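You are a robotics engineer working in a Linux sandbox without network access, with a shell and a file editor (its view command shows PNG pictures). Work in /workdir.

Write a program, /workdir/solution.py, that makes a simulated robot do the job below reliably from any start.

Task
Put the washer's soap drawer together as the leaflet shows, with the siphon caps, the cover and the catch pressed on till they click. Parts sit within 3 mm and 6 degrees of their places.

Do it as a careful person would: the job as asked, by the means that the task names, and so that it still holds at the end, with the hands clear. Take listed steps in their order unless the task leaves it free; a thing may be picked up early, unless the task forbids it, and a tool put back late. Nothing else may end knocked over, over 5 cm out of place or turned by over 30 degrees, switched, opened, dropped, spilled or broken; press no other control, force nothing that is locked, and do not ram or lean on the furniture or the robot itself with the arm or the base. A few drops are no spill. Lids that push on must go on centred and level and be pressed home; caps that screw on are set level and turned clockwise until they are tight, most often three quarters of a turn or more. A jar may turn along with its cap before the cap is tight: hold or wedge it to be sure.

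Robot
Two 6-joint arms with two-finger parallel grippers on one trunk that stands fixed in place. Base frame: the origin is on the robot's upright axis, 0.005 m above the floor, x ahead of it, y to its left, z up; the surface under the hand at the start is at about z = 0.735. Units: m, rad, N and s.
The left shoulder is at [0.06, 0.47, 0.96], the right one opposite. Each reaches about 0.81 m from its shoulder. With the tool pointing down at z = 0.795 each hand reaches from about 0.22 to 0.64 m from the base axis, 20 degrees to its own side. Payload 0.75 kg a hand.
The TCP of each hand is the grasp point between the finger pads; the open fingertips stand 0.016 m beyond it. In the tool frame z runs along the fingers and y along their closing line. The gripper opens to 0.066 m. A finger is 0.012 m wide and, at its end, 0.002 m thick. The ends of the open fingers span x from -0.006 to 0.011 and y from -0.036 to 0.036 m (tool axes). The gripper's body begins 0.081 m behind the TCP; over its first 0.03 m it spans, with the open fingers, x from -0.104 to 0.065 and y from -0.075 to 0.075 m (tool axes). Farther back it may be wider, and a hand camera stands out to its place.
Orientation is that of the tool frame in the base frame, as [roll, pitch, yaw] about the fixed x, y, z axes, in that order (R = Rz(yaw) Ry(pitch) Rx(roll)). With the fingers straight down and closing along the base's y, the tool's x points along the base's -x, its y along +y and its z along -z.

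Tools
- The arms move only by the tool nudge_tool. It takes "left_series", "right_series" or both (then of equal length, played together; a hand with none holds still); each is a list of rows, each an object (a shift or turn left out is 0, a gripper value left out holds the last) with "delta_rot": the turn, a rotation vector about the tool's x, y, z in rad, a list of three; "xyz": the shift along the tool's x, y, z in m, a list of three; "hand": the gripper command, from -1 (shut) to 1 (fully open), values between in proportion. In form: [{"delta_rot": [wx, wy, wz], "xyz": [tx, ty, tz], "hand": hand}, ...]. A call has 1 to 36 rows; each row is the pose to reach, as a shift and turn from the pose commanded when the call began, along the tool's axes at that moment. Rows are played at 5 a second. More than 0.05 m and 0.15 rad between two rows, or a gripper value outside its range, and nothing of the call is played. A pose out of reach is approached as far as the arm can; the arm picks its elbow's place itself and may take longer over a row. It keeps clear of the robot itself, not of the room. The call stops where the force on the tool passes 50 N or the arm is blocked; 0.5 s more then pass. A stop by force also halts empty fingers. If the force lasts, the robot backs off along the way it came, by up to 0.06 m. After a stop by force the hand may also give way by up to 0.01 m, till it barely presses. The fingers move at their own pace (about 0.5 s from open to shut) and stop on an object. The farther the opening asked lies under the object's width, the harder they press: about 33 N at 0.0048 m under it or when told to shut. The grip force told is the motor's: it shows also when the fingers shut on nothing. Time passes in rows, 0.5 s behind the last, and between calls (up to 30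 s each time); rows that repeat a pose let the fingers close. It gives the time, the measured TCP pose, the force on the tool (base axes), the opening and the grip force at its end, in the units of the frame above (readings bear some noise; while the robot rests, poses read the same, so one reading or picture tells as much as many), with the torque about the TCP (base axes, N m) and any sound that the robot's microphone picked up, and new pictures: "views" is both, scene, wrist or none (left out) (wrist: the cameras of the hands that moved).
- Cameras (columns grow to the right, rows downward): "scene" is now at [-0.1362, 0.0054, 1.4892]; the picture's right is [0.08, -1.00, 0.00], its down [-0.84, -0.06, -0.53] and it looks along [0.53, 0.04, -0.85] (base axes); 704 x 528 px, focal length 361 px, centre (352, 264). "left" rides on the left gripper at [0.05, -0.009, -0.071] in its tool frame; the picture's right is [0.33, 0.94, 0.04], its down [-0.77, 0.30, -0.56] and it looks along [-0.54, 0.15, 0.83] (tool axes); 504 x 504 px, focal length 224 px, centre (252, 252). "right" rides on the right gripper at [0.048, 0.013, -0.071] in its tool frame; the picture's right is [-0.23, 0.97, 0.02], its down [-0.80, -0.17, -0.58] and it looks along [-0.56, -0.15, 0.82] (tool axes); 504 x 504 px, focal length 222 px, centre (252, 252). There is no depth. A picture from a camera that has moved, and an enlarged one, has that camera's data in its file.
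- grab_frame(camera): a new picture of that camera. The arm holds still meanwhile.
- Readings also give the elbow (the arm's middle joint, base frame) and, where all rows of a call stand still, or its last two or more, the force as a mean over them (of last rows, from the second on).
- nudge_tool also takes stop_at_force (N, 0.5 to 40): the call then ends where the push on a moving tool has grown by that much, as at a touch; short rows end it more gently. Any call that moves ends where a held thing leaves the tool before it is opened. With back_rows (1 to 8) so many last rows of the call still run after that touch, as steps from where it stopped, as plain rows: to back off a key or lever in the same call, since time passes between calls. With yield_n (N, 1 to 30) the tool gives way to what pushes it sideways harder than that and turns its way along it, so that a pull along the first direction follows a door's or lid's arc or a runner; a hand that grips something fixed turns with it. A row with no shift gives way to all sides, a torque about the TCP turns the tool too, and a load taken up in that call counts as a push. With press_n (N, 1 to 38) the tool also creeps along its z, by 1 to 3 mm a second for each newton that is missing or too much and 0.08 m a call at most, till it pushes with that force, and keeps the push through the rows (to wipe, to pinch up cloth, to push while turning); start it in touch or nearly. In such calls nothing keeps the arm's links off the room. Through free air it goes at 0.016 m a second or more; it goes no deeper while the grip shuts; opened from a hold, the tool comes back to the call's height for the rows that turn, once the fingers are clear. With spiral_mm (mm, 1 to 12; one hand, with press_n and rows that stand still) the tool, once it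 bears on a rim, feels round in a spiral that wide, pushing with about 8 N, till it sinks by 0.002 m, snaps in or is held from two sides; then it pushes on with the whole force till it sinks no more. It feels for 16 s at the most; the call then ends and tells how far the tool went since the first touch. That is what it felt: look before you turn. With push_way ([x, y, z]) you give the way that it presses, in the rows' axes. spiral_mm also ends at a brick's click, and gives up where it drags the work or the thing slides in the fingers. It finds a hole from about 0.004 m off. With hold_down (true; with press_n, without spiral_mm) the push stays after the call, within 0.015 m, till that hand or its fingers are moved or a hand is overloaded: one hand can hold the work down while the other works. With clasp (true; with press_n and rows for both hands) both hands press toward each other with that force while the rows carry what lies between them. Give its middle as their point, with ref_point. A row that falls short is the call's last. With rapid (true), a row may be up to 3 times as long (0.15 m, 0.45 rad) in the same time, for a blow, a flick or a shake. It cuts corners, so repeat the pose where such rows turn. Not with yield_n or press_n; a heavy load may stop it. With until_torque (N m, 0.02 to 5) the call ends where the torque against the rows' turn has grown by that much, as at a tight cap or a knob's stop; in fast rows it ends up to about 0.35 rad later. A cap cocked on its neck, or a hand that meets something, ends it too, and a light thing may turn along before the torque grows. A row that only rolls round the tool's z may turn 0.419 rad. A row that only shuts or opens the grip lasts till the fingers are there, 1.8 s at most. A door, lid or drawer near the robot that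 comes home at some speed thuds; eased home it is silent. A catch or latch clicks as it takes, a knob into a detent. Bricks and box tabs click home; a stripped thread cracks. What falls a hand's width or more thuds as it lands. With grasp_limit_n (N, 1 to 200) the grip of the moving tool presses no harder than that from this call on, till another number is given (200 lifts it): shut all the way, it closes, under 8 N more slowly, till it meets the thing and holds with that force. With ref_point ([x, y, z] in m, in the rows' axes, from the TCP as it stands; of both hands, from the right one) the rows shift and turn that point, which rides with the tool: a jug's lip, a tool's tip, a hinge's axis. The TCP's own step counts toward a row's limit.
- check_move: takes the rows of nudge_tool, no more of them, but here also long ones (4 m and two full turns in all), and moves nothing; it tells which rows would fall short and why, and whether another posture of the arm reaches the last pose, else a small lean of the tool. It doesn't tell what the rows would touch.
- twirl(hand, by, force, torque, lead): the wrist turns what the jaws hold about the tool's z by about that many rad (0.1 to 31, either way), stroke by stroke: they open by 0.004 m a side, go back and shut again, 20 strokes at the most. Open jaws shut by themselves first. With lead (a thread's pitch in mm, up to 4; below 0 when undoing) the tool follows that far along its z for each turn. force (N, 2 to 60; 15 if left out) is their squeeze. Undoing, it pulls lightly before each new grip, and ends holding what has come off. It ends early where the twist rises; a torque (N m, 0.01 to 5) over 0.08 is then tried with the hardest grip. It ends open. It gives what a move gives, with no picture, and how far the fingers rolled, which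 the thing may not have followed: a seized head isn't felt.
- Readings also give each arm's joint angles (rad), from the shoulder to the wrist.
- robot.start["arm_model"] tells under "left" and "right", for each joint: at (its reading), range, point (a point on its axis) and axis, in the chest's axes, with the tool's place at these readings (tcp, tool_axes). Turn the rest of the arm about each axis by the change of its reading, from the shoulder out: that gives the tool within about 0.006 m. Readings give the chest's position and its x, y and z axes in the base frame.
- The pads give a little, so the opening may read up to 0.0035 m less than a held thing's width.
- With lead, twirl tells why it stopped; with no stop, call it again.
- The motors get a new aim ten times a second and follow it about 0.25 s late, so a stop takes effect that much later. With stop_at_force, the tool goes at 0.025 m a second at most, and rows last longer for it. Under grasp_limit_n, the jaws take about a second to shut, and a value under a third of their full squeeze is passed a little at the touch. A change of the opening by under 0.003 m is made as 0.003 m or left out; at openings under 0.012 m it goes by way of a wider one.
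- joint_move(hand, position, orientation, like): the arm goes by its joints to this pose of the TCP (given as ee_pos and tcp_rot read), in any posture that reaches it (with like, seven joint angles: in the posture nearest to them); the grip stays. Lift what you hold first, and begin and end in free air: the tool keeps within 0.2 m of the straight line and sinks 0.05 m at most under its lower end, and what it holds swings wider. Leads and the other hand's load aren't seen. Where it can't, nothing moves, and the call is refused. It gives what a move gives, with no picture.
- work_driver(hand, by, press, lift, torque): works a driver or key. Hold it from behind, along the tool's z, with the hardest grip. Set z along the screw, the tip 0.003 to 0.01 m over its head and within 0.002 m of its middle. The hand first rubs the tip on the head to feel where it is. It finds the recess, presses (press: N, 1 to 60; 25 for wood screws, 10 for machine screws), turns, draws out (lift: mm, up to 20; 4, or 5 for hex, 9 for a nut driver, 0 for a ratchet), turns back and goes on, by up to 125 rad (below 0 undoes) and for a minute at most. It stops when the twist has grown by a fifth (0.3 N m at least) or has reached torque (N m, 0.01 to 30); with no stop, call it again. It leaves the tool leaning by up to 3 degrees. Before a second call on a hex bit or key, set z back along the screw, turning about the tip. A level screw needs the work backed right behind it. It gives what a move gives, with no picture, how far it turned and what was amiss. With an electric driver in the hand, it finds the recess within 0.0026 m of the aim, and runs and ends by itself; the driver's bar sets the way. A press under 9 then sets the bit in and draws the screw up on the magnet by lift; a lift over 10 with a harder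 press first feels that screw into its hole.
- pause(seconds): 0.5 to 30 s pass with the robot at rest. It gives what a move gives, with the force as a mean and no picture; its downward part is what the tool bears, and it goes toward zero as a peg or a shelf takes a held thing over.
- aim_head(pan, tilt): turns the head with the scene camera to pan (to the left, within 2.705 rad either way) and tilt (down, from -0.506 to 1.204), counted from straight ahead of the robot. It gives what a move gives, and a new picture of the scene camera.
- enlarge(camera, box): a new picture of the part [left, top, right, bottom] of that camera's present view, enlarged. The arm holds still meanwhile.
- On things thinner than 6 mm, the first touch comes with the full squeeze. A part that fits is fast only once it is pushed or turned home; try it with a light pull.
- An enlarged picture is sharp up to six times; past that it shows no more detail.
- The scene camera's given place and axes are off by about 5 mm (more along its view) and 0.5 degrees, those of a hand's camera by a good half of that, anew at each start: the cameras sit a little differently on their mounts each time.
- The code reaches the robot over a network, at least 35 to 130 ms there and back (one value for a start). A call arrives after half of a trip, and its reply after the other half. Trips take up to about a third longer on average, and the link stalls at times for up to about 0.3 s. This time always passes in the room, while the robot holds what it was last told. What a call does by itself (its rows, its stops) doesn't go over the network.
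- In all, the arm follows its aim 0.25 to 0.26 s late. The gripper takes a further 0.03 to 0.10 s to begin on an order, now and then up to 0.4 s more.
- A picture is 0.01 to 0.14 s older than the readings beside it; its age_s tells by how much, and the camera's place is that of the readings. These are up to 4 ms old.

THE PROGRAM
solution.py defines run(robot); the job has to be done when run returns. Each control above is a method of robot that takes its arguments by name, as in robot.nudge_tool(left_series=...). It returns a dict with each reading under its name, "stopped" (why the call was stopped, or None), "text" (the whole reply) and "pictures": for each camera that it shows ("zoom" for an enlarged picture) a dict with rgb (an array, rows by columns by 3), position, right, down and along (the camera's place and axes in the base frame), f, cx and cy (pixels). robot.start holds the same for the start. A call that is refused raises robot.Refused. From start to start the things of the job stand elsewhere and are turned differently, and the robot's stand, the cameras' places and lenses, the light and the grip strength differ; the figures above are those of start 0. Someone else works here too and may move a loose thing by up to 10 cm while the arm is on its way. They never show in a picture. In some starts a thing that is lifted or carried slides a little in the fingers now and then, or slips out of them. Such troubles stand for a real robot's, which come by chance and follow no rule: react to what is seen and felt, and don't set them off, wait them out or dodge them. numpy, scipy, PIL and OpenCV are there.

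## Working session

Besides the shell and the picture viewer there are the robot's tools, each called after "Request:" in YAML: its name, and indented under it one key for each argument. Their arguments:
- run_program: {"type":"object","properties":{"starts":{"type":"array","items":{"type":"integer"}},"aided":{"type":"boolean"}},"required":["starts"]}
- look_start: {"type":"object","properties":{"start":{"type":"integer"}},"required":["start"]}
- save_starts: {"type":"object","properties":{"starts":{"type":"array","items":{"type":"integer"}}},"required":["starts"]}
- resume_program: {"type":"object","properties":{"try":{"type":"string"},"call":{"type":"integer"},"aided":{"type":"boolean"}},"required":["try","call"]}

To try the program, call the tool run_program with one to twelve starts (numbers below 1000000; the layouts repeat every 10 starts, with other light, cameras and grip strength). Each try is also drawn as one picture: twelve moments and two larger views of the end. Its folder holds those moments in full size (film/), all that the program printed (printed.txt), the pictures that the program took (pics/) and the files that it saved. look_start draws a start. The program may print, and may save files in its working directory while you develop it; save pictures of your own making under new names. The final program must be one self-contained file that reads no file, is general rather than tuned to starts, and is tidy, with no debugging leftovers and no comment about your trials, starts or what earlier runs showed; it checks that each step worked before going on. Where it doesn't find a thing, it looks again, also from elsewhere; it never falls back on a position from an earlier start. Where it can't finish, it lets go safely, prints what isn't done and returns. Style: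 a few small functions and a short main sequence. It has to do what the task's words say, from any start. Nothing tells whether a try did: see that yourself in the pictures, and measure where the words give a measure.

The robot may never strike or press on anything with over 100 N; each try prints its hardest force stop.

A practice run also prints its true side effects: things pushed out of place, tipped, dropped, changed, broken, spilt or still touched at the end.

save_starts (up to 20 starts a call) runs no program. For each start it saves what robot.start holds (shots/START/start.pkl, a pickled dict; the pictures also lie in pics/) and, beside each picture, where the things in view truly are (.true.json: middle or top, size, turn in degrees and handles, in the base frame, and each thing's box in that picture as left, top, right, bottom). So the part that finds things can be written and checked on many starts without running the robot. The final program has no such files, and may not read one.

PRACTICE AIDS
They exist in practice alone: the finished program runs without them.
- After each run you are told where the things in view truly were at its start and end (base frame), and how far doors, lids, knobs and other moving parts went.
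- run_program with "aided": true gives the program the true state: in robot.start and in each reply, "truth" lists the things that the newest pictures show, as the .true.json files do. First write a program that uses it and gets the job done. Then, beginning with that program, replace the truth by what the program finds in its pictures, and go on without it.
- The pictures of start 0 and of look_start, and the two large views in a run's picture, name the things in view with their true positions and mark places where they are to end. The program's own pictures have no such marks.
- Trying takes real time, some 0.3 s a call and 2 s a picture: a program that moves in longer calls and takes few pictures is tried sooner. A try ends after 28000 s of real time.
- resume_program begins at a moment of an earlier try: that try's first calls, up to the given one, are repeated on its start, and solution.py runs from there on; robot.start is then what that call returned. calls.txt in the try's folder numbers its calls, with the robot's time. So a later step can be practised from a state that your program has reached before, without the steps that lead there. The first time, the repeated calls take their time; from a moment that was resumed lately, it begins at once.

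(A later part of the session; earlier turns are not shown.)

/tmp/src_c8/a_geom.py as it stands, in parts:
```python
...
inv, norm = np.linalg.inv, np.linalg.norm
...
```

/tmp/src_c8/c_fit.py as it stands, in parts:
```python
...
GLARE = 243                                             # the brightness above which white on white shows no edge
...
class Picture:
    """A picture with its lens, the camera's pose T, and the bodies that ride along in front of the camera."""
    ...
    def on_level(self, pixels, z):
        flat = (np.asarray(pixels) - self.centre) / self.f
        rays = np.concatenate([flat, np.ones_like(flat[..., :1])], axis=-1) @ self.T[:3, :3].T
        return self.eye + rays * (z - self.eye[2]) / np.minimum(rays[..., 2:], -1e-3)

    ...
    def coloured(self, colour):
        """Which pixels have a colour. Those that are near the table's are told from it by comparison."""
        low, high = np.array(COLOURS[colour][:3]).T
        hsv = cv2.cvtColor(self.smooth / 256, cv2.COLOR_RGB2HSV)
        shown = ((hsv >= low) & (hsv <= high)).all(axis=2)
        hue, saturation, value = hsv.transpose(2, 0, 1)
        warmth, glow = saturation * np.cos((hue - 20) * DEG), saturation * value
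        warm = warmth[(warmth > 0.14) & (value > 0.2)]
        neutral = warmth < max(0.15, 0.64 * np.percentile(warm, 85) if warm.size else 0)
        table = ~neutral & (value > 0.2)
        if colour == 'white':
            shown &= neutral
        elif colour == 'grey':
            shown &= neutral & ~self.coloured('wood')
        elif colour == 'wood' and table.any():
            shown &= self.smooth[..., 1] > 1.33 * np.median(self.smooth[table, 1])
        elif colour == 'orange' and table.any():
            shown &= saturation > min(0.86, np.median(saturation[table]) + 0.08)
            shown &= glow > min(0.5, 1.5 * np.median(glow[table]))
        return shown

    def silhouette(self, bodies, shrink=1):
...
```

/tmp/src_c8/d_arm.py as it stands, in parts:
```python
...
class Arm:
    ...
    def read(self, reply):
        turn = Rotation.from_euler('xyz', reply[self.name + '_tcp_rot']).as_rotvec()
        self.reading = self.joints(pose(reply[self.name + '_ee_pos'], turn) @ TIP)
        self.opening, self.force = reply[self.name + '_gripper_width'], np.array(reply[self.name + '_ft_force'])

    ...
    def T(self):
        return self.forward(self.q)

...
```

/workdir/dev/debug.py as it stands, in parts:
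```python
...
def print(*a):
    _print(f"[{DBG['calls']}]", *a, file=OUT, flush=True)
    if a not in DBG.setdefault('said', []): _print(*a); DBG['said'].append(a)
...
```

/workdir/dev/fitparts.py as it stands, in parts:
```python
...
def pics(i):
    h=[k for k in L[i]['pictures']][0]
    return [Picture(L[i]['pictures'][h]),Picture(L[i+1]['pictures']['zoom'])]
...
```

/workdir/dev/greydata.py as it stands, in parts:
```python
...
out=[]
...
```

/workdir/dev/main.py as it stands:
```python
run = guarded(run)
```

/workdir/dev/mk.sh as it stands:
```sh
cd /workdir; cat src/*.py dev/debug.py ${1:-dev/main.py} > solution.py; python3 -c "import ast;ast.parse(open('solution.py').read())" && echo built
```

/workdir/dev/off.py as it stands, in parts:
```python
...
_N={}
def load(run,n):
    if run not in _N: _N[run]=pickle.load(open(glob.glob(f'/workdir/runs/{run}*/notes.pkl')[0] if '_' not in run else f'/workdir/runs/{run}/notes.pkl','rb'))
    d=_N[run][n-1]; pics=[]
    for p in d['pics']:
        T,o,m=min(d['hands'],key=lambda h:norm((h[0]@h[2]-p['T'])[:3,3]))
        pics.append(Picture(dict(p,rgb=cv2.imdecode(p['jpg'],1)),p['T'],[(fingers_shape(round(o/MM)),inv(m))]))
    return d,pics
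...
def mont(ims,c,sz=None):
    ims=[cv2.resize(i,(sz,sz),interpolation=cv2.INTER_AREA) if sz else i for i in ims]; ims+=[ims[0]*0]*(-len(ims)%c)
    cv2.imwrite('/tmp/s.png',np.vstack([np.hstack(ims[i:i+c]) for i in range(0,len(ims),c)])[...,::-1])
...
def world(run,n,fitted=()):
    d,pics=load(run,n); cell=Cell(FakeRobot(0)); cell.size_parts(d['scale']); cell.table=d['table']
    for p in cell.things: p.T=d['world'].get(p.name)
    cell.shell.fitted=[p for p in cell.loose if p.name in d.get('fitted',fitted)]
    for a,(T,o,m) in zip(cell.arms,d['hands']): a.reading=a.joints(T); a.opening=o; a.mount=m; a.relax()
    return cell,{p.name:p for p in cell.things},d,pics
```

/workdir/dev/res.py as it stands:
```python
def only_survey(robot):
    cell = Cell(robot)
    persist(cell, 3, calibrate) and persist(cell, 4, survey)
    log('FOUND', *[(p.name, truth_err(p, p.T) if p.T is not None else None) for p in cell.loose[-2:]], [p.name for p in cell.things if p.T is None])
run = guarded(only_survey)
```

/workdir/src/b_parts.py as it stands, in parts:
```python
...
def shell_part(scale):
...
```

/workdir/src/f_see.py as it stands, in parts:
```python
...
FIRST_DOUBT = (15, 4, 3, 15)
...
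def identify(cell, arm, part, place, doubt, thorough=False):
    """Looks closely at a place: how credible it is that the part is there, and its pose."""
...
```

View /tmp/s.png

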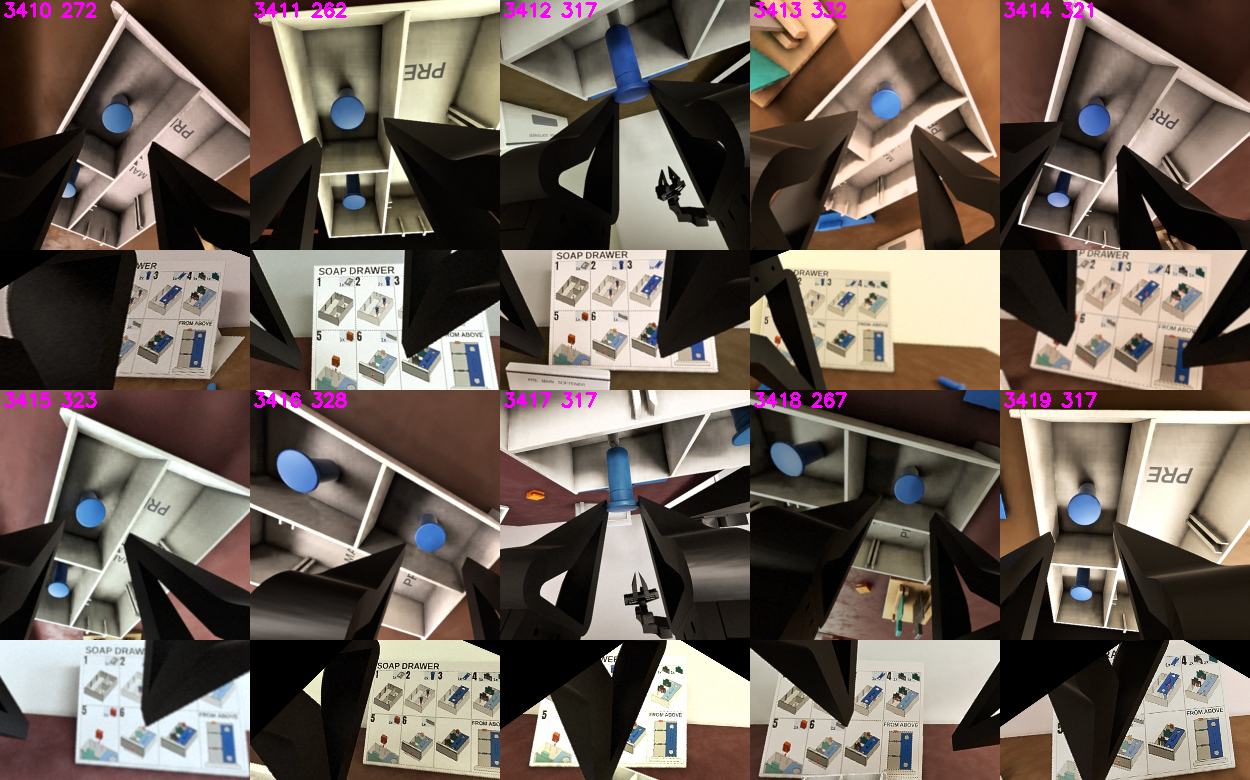

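```bash
cd /workdir && python3 - <<'E'
import glob,cv2,numpy as np,os
num=lambda f:int(os.path.basename(f).split('_')[0]); S=160; rows=[]
for run,a,b,st in (('3412',318,365,1),('3417',318,365,1),('3413',205,262,2),('3413',385,440,2),('3413',440,500,2)):
    fs=[f for f in sorted(glob.glob(f'/workdir/runs/050_start{run}/pics/*.png'),key=num) if a<=num(f)<=b][::st][:10]; ims=[]
    for f in fs:
        im=cv2.resize(cv2.imread(f),(S,S),interpolation=cv2.INTER_AREA); cv2.putText(im,f'{run} {num(f)}',(3,14),0,.45,(255,0,255),1); ims.append(im)
    rows.append(np.hstack(ims+[ims[0]*0]*(10-len(ims))))
cv2.imwrite('/tmp/s.png',np.vstack(rows))
E
```

```text
(no output)
```

View /tmp/s.png

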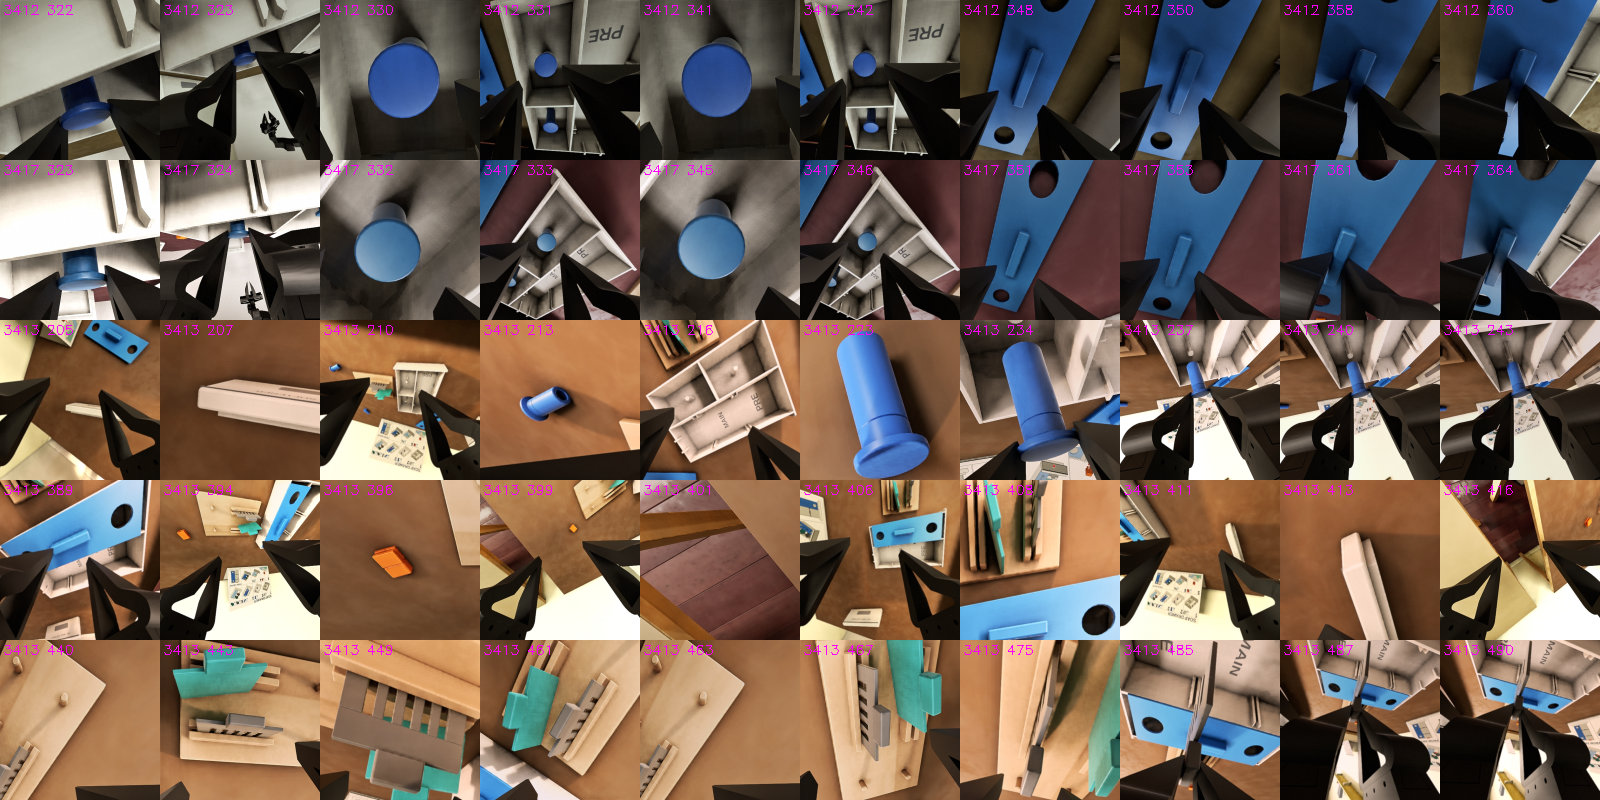

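```bash
cd /workdir && cat dev/greytest.py | head -40; cat dev/greydata.py | head -30; cat > /tmp/wb.py <<'E'
import glob,cv2,numpy as np,os,json,sys
np.set_printoptions(precision=2,suppress=True,linewidth=200)
num=lambda f:int(os.path.basename(f).split('_')[0]); cam=lambda f:json.load(open(f[:-3]+'json'))
for run in sys.argv[1:]:
    fs=sorted(glob.glob(f'/workdir/runs/{run}/pics/*.png'),key=num); N={num(f):f for f in fs}; out={'left':[],'right':[]}
    for f in fs:
        n=num(f)
        if n and 'zoom' not in f and 'zoom' in N.get(n+1,''):
            a,b=cam(f),cam(N[n+1]); k=a['f']/b['f']
            W=cv2.warpAffine(cv2.imread(f),np.array([[k,0,a['cx']-k*b['cx']],[0,k,a['cy']-k*b['cy']]]),(504,504),flags=cv2.WARP_INVERSE_MAP|1).astype(float); Zm=cv2.imread(N[n+1]).astype(float)
            ok=(W.max(2)<240)&(Zm.max(2)<240)&(W.min(2)>25)
            if ok.sum()>1000: out[f.split('_')[-1][:-4]].append(np.median((W/(Zm+1e-6))[ok],axis=0)[::-1])
    for k,v in out.items(): print(run,k,*v[:7])
E
python3 /tmp/wb.py 050_start3413 046_start2300
```

```text
exec(open('/workdir/dev/off.py').read())
R=collections.defaultdict(list)
for run,n,d in pickle.load(open('/tmp/grey.pkl','rb')):
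    _N[run]={n-1:d}; cell,P,d,pics=world(run,n); pic=pics[0]; k=np.ones((5,5))
    hide=cv2.dilate(pic.silhouette(pic.fingers+cell.bodies(cell.board,P['comb'],cell.leaflet)),np.ones((15,15)))|pic.coloured('teal')|pic.coloured('blue')
    c=pic.silhouette([(P['comb'].shape,d['T'])]); top=pic.silhouette([(Shape([box((-37,37),(-1.5,1.5),(36,54)),box((-14,14),(-4,4),(54,72))],9,d['scale']),d['T'])])
    cm=(cv2.erode(top,k)>0)&(hide==0); bm=(cv2.erode(pic.silhouette([cell.board.body]),np.ones((15,15)))>0)&(hide==0)&(cv2.dilate(c,k)==0)
    if cm.sum()<100 or bm.sum()<100: continue
    hsv=cv2.cvtColor(pic.smooth/256,cv2.COLOR_RGB2HSV); h,s,v=hsv.transpose(2,0,1); g=pic.coloured('grey')
    V={'now':g,'nowood':g&~pic.coloured('wood')}
    for h0 in (35,50):
        w=s*np.cos((h-h0)*DEG); warm=w[(w>.14)&(v>.2)]
        for f in (.55,.64,.7): V[h0,f]=g&(w<max(.15,f*np.percentile(warm,85)))
    for key,m in V.items(): R[key].append((m[cm].mean(),m[bm].mean()))
for k,v in R.items():
    v=np.array(v); print(k,len(v),'comb',np.sort(v[:,0])[:6],'board',np.sort(v[:,1])[::-1][:6],'diff',np.sort(v[:,0]-v[:,1])[:6],(v[:,0]-v[:,1]).mean().round(3))
exec(open('/workdir/dev/off.py').read())
import re
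out=[]
for run in [r.split('/')[-1] for a in ('033','038','039','040','042') for r in sorted(glob.glob(f'/workdir/runs/{a}*'))]:
    txt=open(f'/workdir/runs/{run}/out.txt').read()
    ms=re.findall(r'#(\d+) identify comb (0\.[5-9]\d)/\d+ err\[(.*?)\]',txt)+re.findall(r'#(\d+) measure comb (0\.[5-9]\d)/\d+ err\[(.*?)\]',txt)[:1]
    for n,s,e in ms:
        if norm(np.array(e.split(),float))>14: continue
        cell,P,d,pics=world(run,int(n)); pic=pics[0]
        if cell.board.T is None or not cell.board.covers(d['T'][:3,3]): continue
        out.append((run,int(n),d))
    _N.clear()
pickle.dump(out,open('/tmp/grey.pkl','wb')); print(len(out))
050_start3413 left [0.92 0.95 0.88] [0.91 0.94 0.86] [0.91 0.91 0.82] [0.95 0.95 0.87] [1.14 1.19 1.12] [1.04 1.06 0.99] [0.96 0.97 0.89]
050_start3413 right [1.15 1.16 1.07] [1.01 1.02 0.95] [1.01 1.   0.9 ] [1.06 1.06 0.97] [1.06 1.06 0.96] [1.34 1.44 1.37] [0.98 0.97 0.86]
046_start2300 left [1.06 1.19 0.95] [0.98 1.08 0.91] [1.01 1.09 0.91] [0.99 1.08 1.  ]
046_start2300 right [1.   1.12 0.97] [0.93 1.06 0.86] [1.06 1.21 0.98] [0.99 1.12 0.92] [0.9  1.01 0.89] [1.05 1.18 0.98] [0.99 1.12 0.93]
```

```bash
cd /workdir && rm -rf /tmp/src_v050 && cp -r src /tmp/src_v050 && sh dev/mk.sh dev/res.py && cat dev/off.py && ls -la /tmp/grey.pkl; df -h /workdir | tail -1
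```

```text
built
# offline helpers: exec(open('dev/off.py').read())
import glob,pickle,sys
exec(''.join(open(f).read() for f in sorted(glob.glob('/workdir/src/*.py'))))
np.set_printoptions(precision=2, suppress=True, linewidth=200)
def note(*a): pass
_N={}
def load(run,n):
    if run not in _N: _N[run]=pickle.load(open(glob.glob(f'/workdir/runs/{run}*/notes.pkl')[0] if '_' not in run else f'/workdir/runs/{run}/notes.pkl','rb'))
    d=_N[run][n-1]; pics=[]
    for p in d['pics']:
        T,o,m=min(d['hands'],key=lambda h:norm((h[0]@h[2]-p['T'])[:3,3]))
        pics.append(Picture(dict(p,rgb=cv2.imdecode(p['jpg'],1)),p['T'],[(fingers_shape(round(o/MM)),inv(m))]))
    return d,pics
def parts(s): return {p.name:p for p in [shell_part(s),board_part(s),leaflet_part(),*loose_parts(s)]}
def draw(fit,txt='',z=1):
    ims=[]
    for m in fit.matches:
        im=cv2.resize(m.pic.rgb,None,fx=z,fy=z,interpolation=cv2.INTER_CUBIC); J,off,w=m.pull(fit.T,np.zeros(3),1)
        for u,o,ww in zip(m.pic.project(apply(fit.T,m.points)),off,w):
            cv2.circle(im,tuple((((u+.5)*z-.5)*16).astype(int).tolist()),14,(0,220,0) if ww>.25 and abs(o)<1.2 else (255,0,0),-1,cv2.LINE_AA,4)
        cv2.putText(im,f'{txt} {fit.score:.2f}',(4,20),0,.7,(255,0,255),2); ims.append(im)
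    return ims
def mont(ims,c,sz=None):
    ims=[cv2.resize(i,(sz,sz),interpolation=cv2.INTER_AREA) if sz else i for i in ims]; ims+=[ims[0]*0]*(-len(ims)%c)
    cv2.imwrite('/tmp/s.png',np.vstack([np.hstack(ims[i:i+c]) for i in range(0,len(ims),c)])[...,::-1])
class FakeRobot:
    def __init__(s,n): s.start=pickle.load(open(f'/workdir/shots/{n}/start.pkl','rb'))
def world(run,n,fitted=()):
    d,pics=load(run,n); cell=Cell(FakeRobot(0)); cell.size_parts(d['scale']); cell.table=d['table']
    for p in cell.things: p.T=d['world'].get(p.name)
    cell.shell.fitted=[p for p in cell.loose if p.name in d.get('fitted',fitted)]
    for a,(T,o,m) in zip(cell.arms,d['hands']): a.reading=a.joints(T); a.opening=o; a.mount=m; a.relax()
    return cell,{p.name:p for p in cell.things},d,pics
-rw-r--r-- 1 agent agent 16817145 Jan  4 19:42 /tmp/grey.pkl
/dev/vda        252G   19G   63G  23% /
```

Request:
run_program:
  starts: [3413]
  aided: true

```text
start 3413: the program ran to its end; ended at 317 s after 143 calls; force stops 0; side effects: none; picture: runs/051_start3413/film.png
truly, at the start (base frame, m): soap drawer shell middle [0.419, 0.102, 0.766], turned -81.0 degrees; liquid gate middle [0.459, -0.048, 0.782], turned 109.0 degrees; powder comb middle [0.418, -0.072, 0.782], turned 96.0 degrees; drawer front middle [0.597, 0.518, 0.776], turned 18.0 degrees; siphon cap middle [0.724, -0.204, 0.744], turned -46.0 degrees; siphon cap middle [0.397, -0.301, 0.744], turned 29.0 degrees; softener cover middle [0.661, 0.262, 0.747], turned 73.0 degrees; drawer catch middle [0.533, -0.277, 0.74], turned 113.0 degrees; slotted board middle [0.454, -0.111, 0.747], turned -84.0 degrees
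truly, at the end (base frame, m): soap drawer shell middle [0.419, 0.102, 0.766], turned -81.0 degrees; liquid gate middle [0.459, -0.048, 0.782], turned 109.0 degrees; powder comb middle [0.418, -0.072, 0.782], turned 96.0 degrees; drawer front middle [0.597, 0.518, 0.776], turned 18.0 degrees; siphon cap middle [0.724, -0.204, 0.744], turned -46.0 degrees; siphon cap middle [0.397, -0.301, 0.744], turned 29.0 degrees; softener cover middle [0.661, 0.262, 0.747], turned 73.0 degrees; drawer catch middle [0.533, -0.277, 0.74], turned 113.0 degrees; slotted board middle [0.454, -0.111, 0.747], turned -84.0 degrees
```

```bash
cd /workdir && grep -E "identify comb|FOUND" runs/051_start3413/out.txt | cut -c1-110; cat > /tmp/t.py <<'E'
exec(open('/workdir/dev/off.py').read())
import re
run='051_start3413'; load(run,1); notes=_N[run]
def shell_white(run):
    out=[]
    for n,d in enumerate(_N[run],1):
        if d['what']=='sighting' and d['score']>.68:
            pic=load(run,n)[1][0]; sh=SH
            m=(cv2.erode(pic.silhouette([(sh.shape,d['T'])]),np.ones((9,9)))>pic.silhouette(pic.fingers)); px=pic.smooth[m]; px=px[px.max(1)<GLARE]; px=px[px[:,1]>np.median(px[:,1])]
            out.append(np.median(px/px[:,1:2],axis=0))
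    return np.array(out)
SH=shell_part(1); w=shell_white(run); print(w.T); w=np.median(w,axis=0)
ims=[];ims2=[];ims3=[];ims4=[]
for n,d in list(enumerate(notes,1)):
    if d['what']=='identify' and d['part']=='comb' and norm(d['T'][:2,3]-[.418,-.072])<.05 and len(ims)<7:
        pic=load(run,n)[1][0]; ims.append(cv2.imdecode(d['jpg'][0],1)[...,::-1]); ims2.append(np.uint8(np.dstack([pic.coloured('grey')]*3)*255))
        pic.smooth=np.float32(pic.smooth/w); ims3.append(np.uint8(pic.smooth.clip(0,255))); ims4.append(np.uint8(np.dstack([pic.coloured('grey')]*3)*255))
mont(ims+ims2+ims3+ims4,len(ims),200)
E
python3 /tmp/t.py
```

```text
[71] #29 identify comb 0.41/356 err[35 17 -2] yaw -72/96 tilt 0/0 0.412 
[88] #37 identify comb 0.41/460 err[32 13  0] yaw 108/96 tilt 1/0 0.407 
[102] #39 identify comb 0.79/111 err[35 17 -3] yaw -72/96 tilt 0/0 0.153 
[104] #40 identify comb 0.81/74 err[35 16 -3] yaw -72/96 tilt 0/0 0.207 
[125] #44 identify comb 0.55/269 err[35 18 -1] yaw -72/96 tilt 0/0 0.362 
[128] #45 identify comb 0.61/187 err[35 18 -2] yaw 108/96 tilt 1/0 0.395 
[131] #46 identify comb 0.39/420 err[37 18 -2] yaw -72/96 tilt 0/0 0.326 
[135] #47 identify comb 0.68/397 err[-8 -6 -3] yaw -85/96 tilt 1/0 0.628 
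[143] FOUND ('catch', 'err[-11  -7  -1] yaw 111/113 tilt 90/90') ('front', 'err[ 1 -9  0] yaw 17/18 tilt 0/0')
[[1.11 1.11 1.12 1.1  1.11 1.11 1.11 1.17 1.18 1.16 1.22 1.19 1.18 1.18]
 [1.   1.   1.   1.   1.   1.   1.   1.   1.   1.   1.   1.   1.   1.  ]
 [0.93 0.93 0.92 0.93 0.93 0.94 0.93 0.9  0.88 0.9  0.82 0.88 0.87 0.88]]
```

View /tmp/s.png

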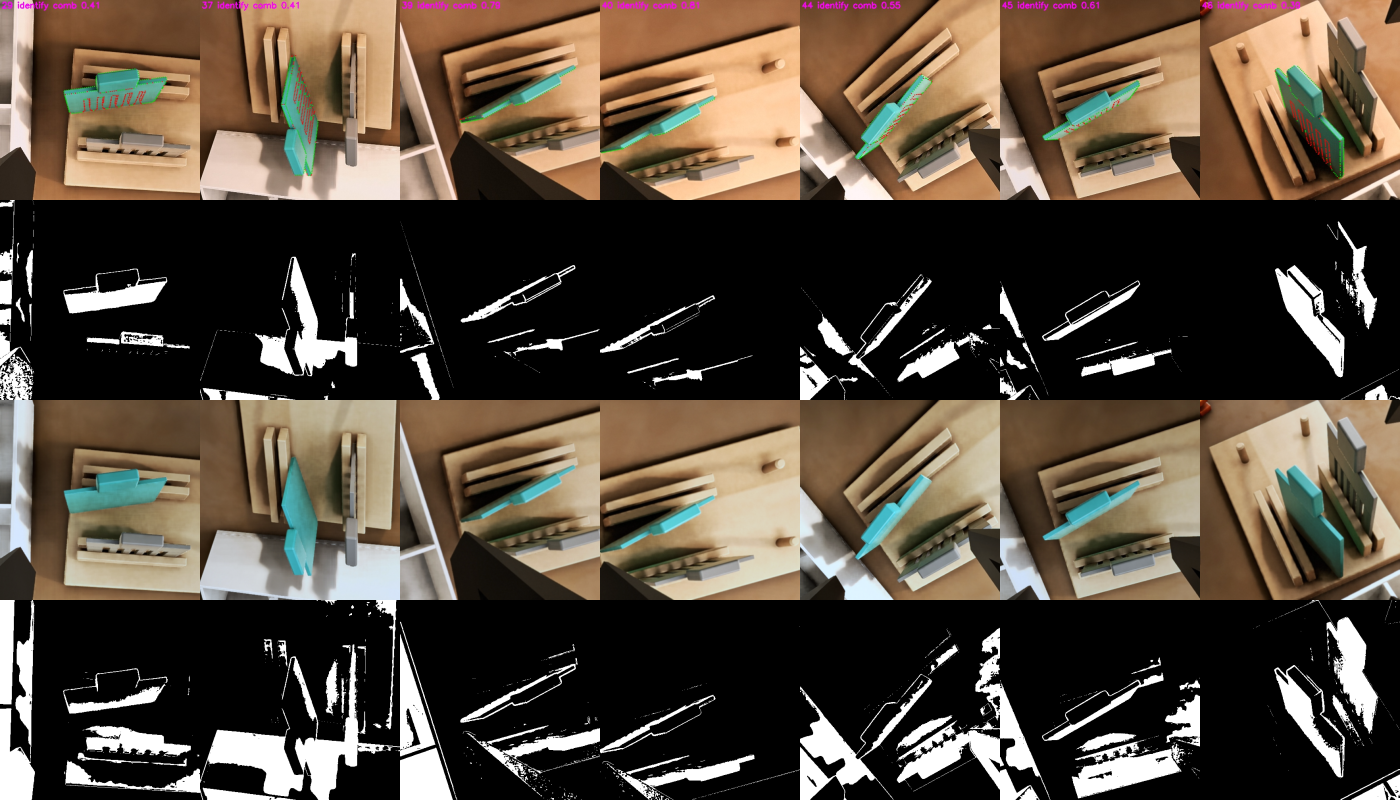

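```bash
cd /workdir && cat > /tmp/t.py <<'E'
exec(open('/workdir/dev/off.py').read())
old=Picture.coloured
def new(s,c):
    return old(s,c)&~old(s,'teal') if c=='grey' else old(s,c)
class A:
    def __init__(s,p): s.p=p
    def close_up(s,*a): return s.p
def trial(cell,P,pic,truth):
    P['comb'].T=None; place=pic.on_level(pic.size/2,cell.table+.038); o=[]
    for f in (old,new):
        Picture.coloured=f; b,T=identify(cell,A(pic),P['comb'],place,FIRST_DOUBT)
        o.append(b*(1 if T is not None and norm((T[:3,3]-truth)[:2])<.016 else -1))
    return o
run='051_start3413'
print(np.array([trial(*(lambda w:(w[0],w[1],w[3][0]))(world(run,n)),np.array([.412,-.076,0])) for n in (29,37,39,40,44,45,46,47)]).T)
R=[]
for run,n,d in pickle.load(open('/tmp/grey.pkl','rb')):
    if d['what']!='identify': continue
    _N[run]={n-1:d}; cell,P,d,pics=world(run,n); R.append(trial(cell,P,pics[0],d['T'][:3,3]))
R=np.array(R); print(len(R),R.mean(0)); print(R[abs(R[:,0]-R[:,1])>.03].T)
E
python3 /tmp/t.py
```

```text
[[-0.41 -0.41 -0.15 -0.2  -0.36 -0.39 -0.33  0.61]
 [ 0.    0.    0.    0.    0.   -0.23 -0.01  0.61]]
51 [0.6  0.59]
[[ 0.47 -0.16  0.86  0.65]
 [ 0.53 -0.19  0.63  0.48]]
```

```bash
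cd /workdir && cat > /tmp/t.py <<'E'
exec(open('/workdir/dev/off.py').read())
old=Picture.coloured
def new(s,c):
    return old(s,c)&~old(s,'teal') if c=='grey' else old(s,c)
class A:
    def __init__(s,p): s.p=p
    def close_up(s,*a): return s.p
def trial(cell,P,pic,truth):
    P['comb'].T=None; place=np.r_[truth[:2],cell.table+.04]; o=[]
    for f in (old,new):
        Picture.coloured=f; b,T=identify(cell,A(pic),P['comb'],place,FIRST_DOUBT)
        o.append(b*(1 if T is not None and norm((T[:3,3]-truth)[:2])<.016 else -1))
    return o
run='051_start3413'
print(np.array([trial(*(lambda w:(w[0],w[1],w[3][0]))(world(run,n)),np.array([.412,-.076,0])) for n in (29,37,39,40,44,45,46,47)]).T)
print([('gate' in _N[run][n-1]['world']) for n in (29,37,39,40,44,45,46,47)])
R=[];G=[]
for run,n,d in pickle.load(open('/tmp/grey.pkl','rb')):
    _N[run]={n-1:d}; cell,P,d,pics=world(run,n); pic=pics[0]
    c=cv2.erode(pic.silhouette([(P['comb'].shape,d['T'])]),np.ones((3,3)))>0; g=old(pic,'grey'); t=old(pic,'teal')
    R.append((round(g[c].mean(),2),round((g&~t)[c].mean(),2),run[-8:],n))
print(sorted(R,key=lambda r:r[1]-r[0])[:5])
E
python3 /tmp/t.py; grep -E "identify gate" runs/051_start3413/out.txt | cut -c1-110
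```

```text
[[ 0.39  0.    0.    0.    0.6   0.58 -0.32  0.61]
 [ 0.39  0.    0.    0.    0.6   0.59  0.43  0.61]]
[False, True, True, True, True, True, True, True]
[(np.float64(0.71), np.float64(0.69), '_start71', 38), (np.float64(0.83), np.float64(0.81), '_start67', 22), (np.float64(0.81), np.float64(0.8), '_start71', 110), (np.float64(0.84), np.float64(0.83), '_start74', 93), (np.float64(0.78), np.float64(0.77), '_start77', 22)]
[73] #30 identify gate 0.77/215 err[-6 -7 -2] yaw -72/109 tilt 0/0 0.773 
```

```bash
cd /workdir && python3 - <<'E'
def sub(p,a,b):
    s=open(p).read(); assert s.count(a)==1,(p,a,s.count(a)); open(p,'w').write(s.replace(a,b))
sub('src/c_fit.py',"shown &= neutral & ~self.coloured('wood')\n","shown &= neutral & ~self.coloured('wood') & ~self.coloured('teal')\n")
E
sed -i 's/cell.loose\[-2:\]/cell.loose[-4:]/' dev/res.py; sh dev/mk.sh dev/res.py
```

```text
built
```

Request:
run_program:
  starts: [3413,3423]
  aided: true

```text
start 3413: the program ran to its end; ended at 281 s after 113 calls; force stops 0; side effects: none; picture: runs/052_start3413/film.png
truly, at the start (base frame, m): soap drawer shell middle [0.419, 0.102, 0.766], turned -81.0 degrees; liquid gate middle [0.459, -0.048, 0.782], turned 109.0 degrees; powder comb middle [0.418, -0.072, 0.782], turned 96.0 degrees; drawer front middle [0.597, 0.518, 0.776], turned 18.0 degrees; siphon cap middle [0.724, -0.204, 0.744], turned -46.0 degrees; siphon cap middle [0.397, -0.301, 0.744], turned 29.0 degrees; softener cover middle [0.661, 0.262, 0.747], turned 73.0 degrees; drawer catch middle [0.533, -0.277, 0.74], turned 113.0 degrees; slotted board middle [0.454, -0.111, 0.747], turned -84.0 degrees
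truly, at the end (base frame, m): soap drawer shell middle [0.419, 0.102, 0.766], turned -81.0 degrees; liquid gate middle [0.459, -0.048, 0.782], turned 109.0 degrees; powder comb middle [0.418, -0.072, 0.782], turned 96.0 degrees; drawer front middle [0.597, 0.518, 0.776], turned 18.0 degrees; siphon cap middle [0.724, -0.204, 0.744], turned -46.0 degrees; siphon cap middle [0.397, -0.301, 0.744], turned 29.0 degrees; softener cover middle [0.661, 0.262, 0.747], turned 73.0 degrees; drawer catch middle [0.533, -0.277, 0.74], turned 113.0 degrees; slotted board middle [0.454, -0.111, 0.747], turned -84.0 degrees

start 3423: the program ran to its end; ended at 260 s after 130 calls; force stops 0; side effects: none; picture: runs/052_start3423/film.png
truly, at the start (base frame, m): soap drawer shell middle [0.419, 0.102, 0.766], turned -81.0 degrees; liquid gate middle [0.459, -0.048, 0.782], turned 109.0 degrees; powder comb middle [0.418, -0.072, 0.782], turned 96.0 degrees; drawer front middle [0.597, 0.518, 0.776], turned 18.0 degrees; siphon cap middle [0.722, -0.202, 0.745], turned -35.0 degrees; siphon cap middle [0.38, -0.3, 0.745], turned 25.0 degrees; softener cover middle [0.661, 0.262, 0.747], turned 73.0 degrees; drawer catch middle [0.533, -0.277, 0.74], turned 113.0 degrees; slotted board middle [0.454, -0.111, 0.747], turned -84.0 degrees
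truly, at the end (base frame, m): soap drawer shell middle [0.419, 0.102, 0.766], turned -81.0 degrees; liquid gate middle [0.459, -0.048, 0.782], turned 109.0 degrees; powder comb middle [0.418, -0.072, 0.782], turned 96.0 degrees; drawer front middle [0.597, 0.518, 0.776], turned 18.0 degrees; siphon cap middle [0.722, -0.202, 0.745], turned -35.0 degrees; siphon cap middle [0.38, -0.3, 0.745], turned 25.0 degrees; softener cover middle [0.661, 0.262, 0.747], turned 73.0 degrees; drawer catch middle [0.533, -0.277, 0.74], turned 113.0 degrees; slotted board middle [0.454, -0.111, 0.747], turned -84.0 degrees
```

```bash
cd /workdir && for d in runs/052*; do echo $d; grep -E "identify comb|FOUND" $d/out.txt | cut -c1-110; done
```

```text
runs/052_start3413
[68] #30 identify comb 0.53/221 err[-6 -5 -1] yaw 95/96 tilt 0/0 0.482 
[110] #41 identify comb 0.63/276 err[-7 -5 -1] yaw -85/96 tilt 0/0 0.629 
[113] FOUND ('comb', 'err[-7 -5 -1] yaw -85/96 tilt 0/0') ('gate', 'err[-6 -5 -1] yaw -72/109 tilt 0/0') ('cat
runs/052_start3423
[58] #21 identify comb 0.54/225 err[-7 -4 -1] yaw -85/96 tilt 1/0 0.534 
[75] #25 identify comb 0.33/280 err[ 266 -506   -8] yaw 143/96 tilt 3/0 0 
[90] #28 identify comb 0.52/397 err[ -6 -13   2] yaw 97/96 tilt 3/0 0.514 
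[124] #33 identify comb 0.64/229 err[-6 -5  0] yaw -85/96 tilt 0/0 0.6 
[130] FOUND ('comb', 'err[-6 -5  0] yaw -85/96 tilt 0/0') ('gate', 'err[-7 -4  0] yaw 108/109 tilt 0/0') ('cat
```

```bash
cd /workdir && sh dev/final.sh && grep -n -i -E "note\(|truth|open\(|pickle|import os" solution.py; md5sum solution.py && cp solution.py /tmp/solution_v053.py && diff /tmp/solution_v050.py solution.py
```

```text
undefined set()
unused {'_', '__init__', 'run'}
unused attrs set()
lines 1744 long []
dc1438c3dc6851f015abf33b8bc7c73a  solution.py
442c442
<             shown &= neutral & ~self.coloured('wood')
---
>             shown &= neutral & ~self.coloured('wood') & ~self.coloured('teal')
```

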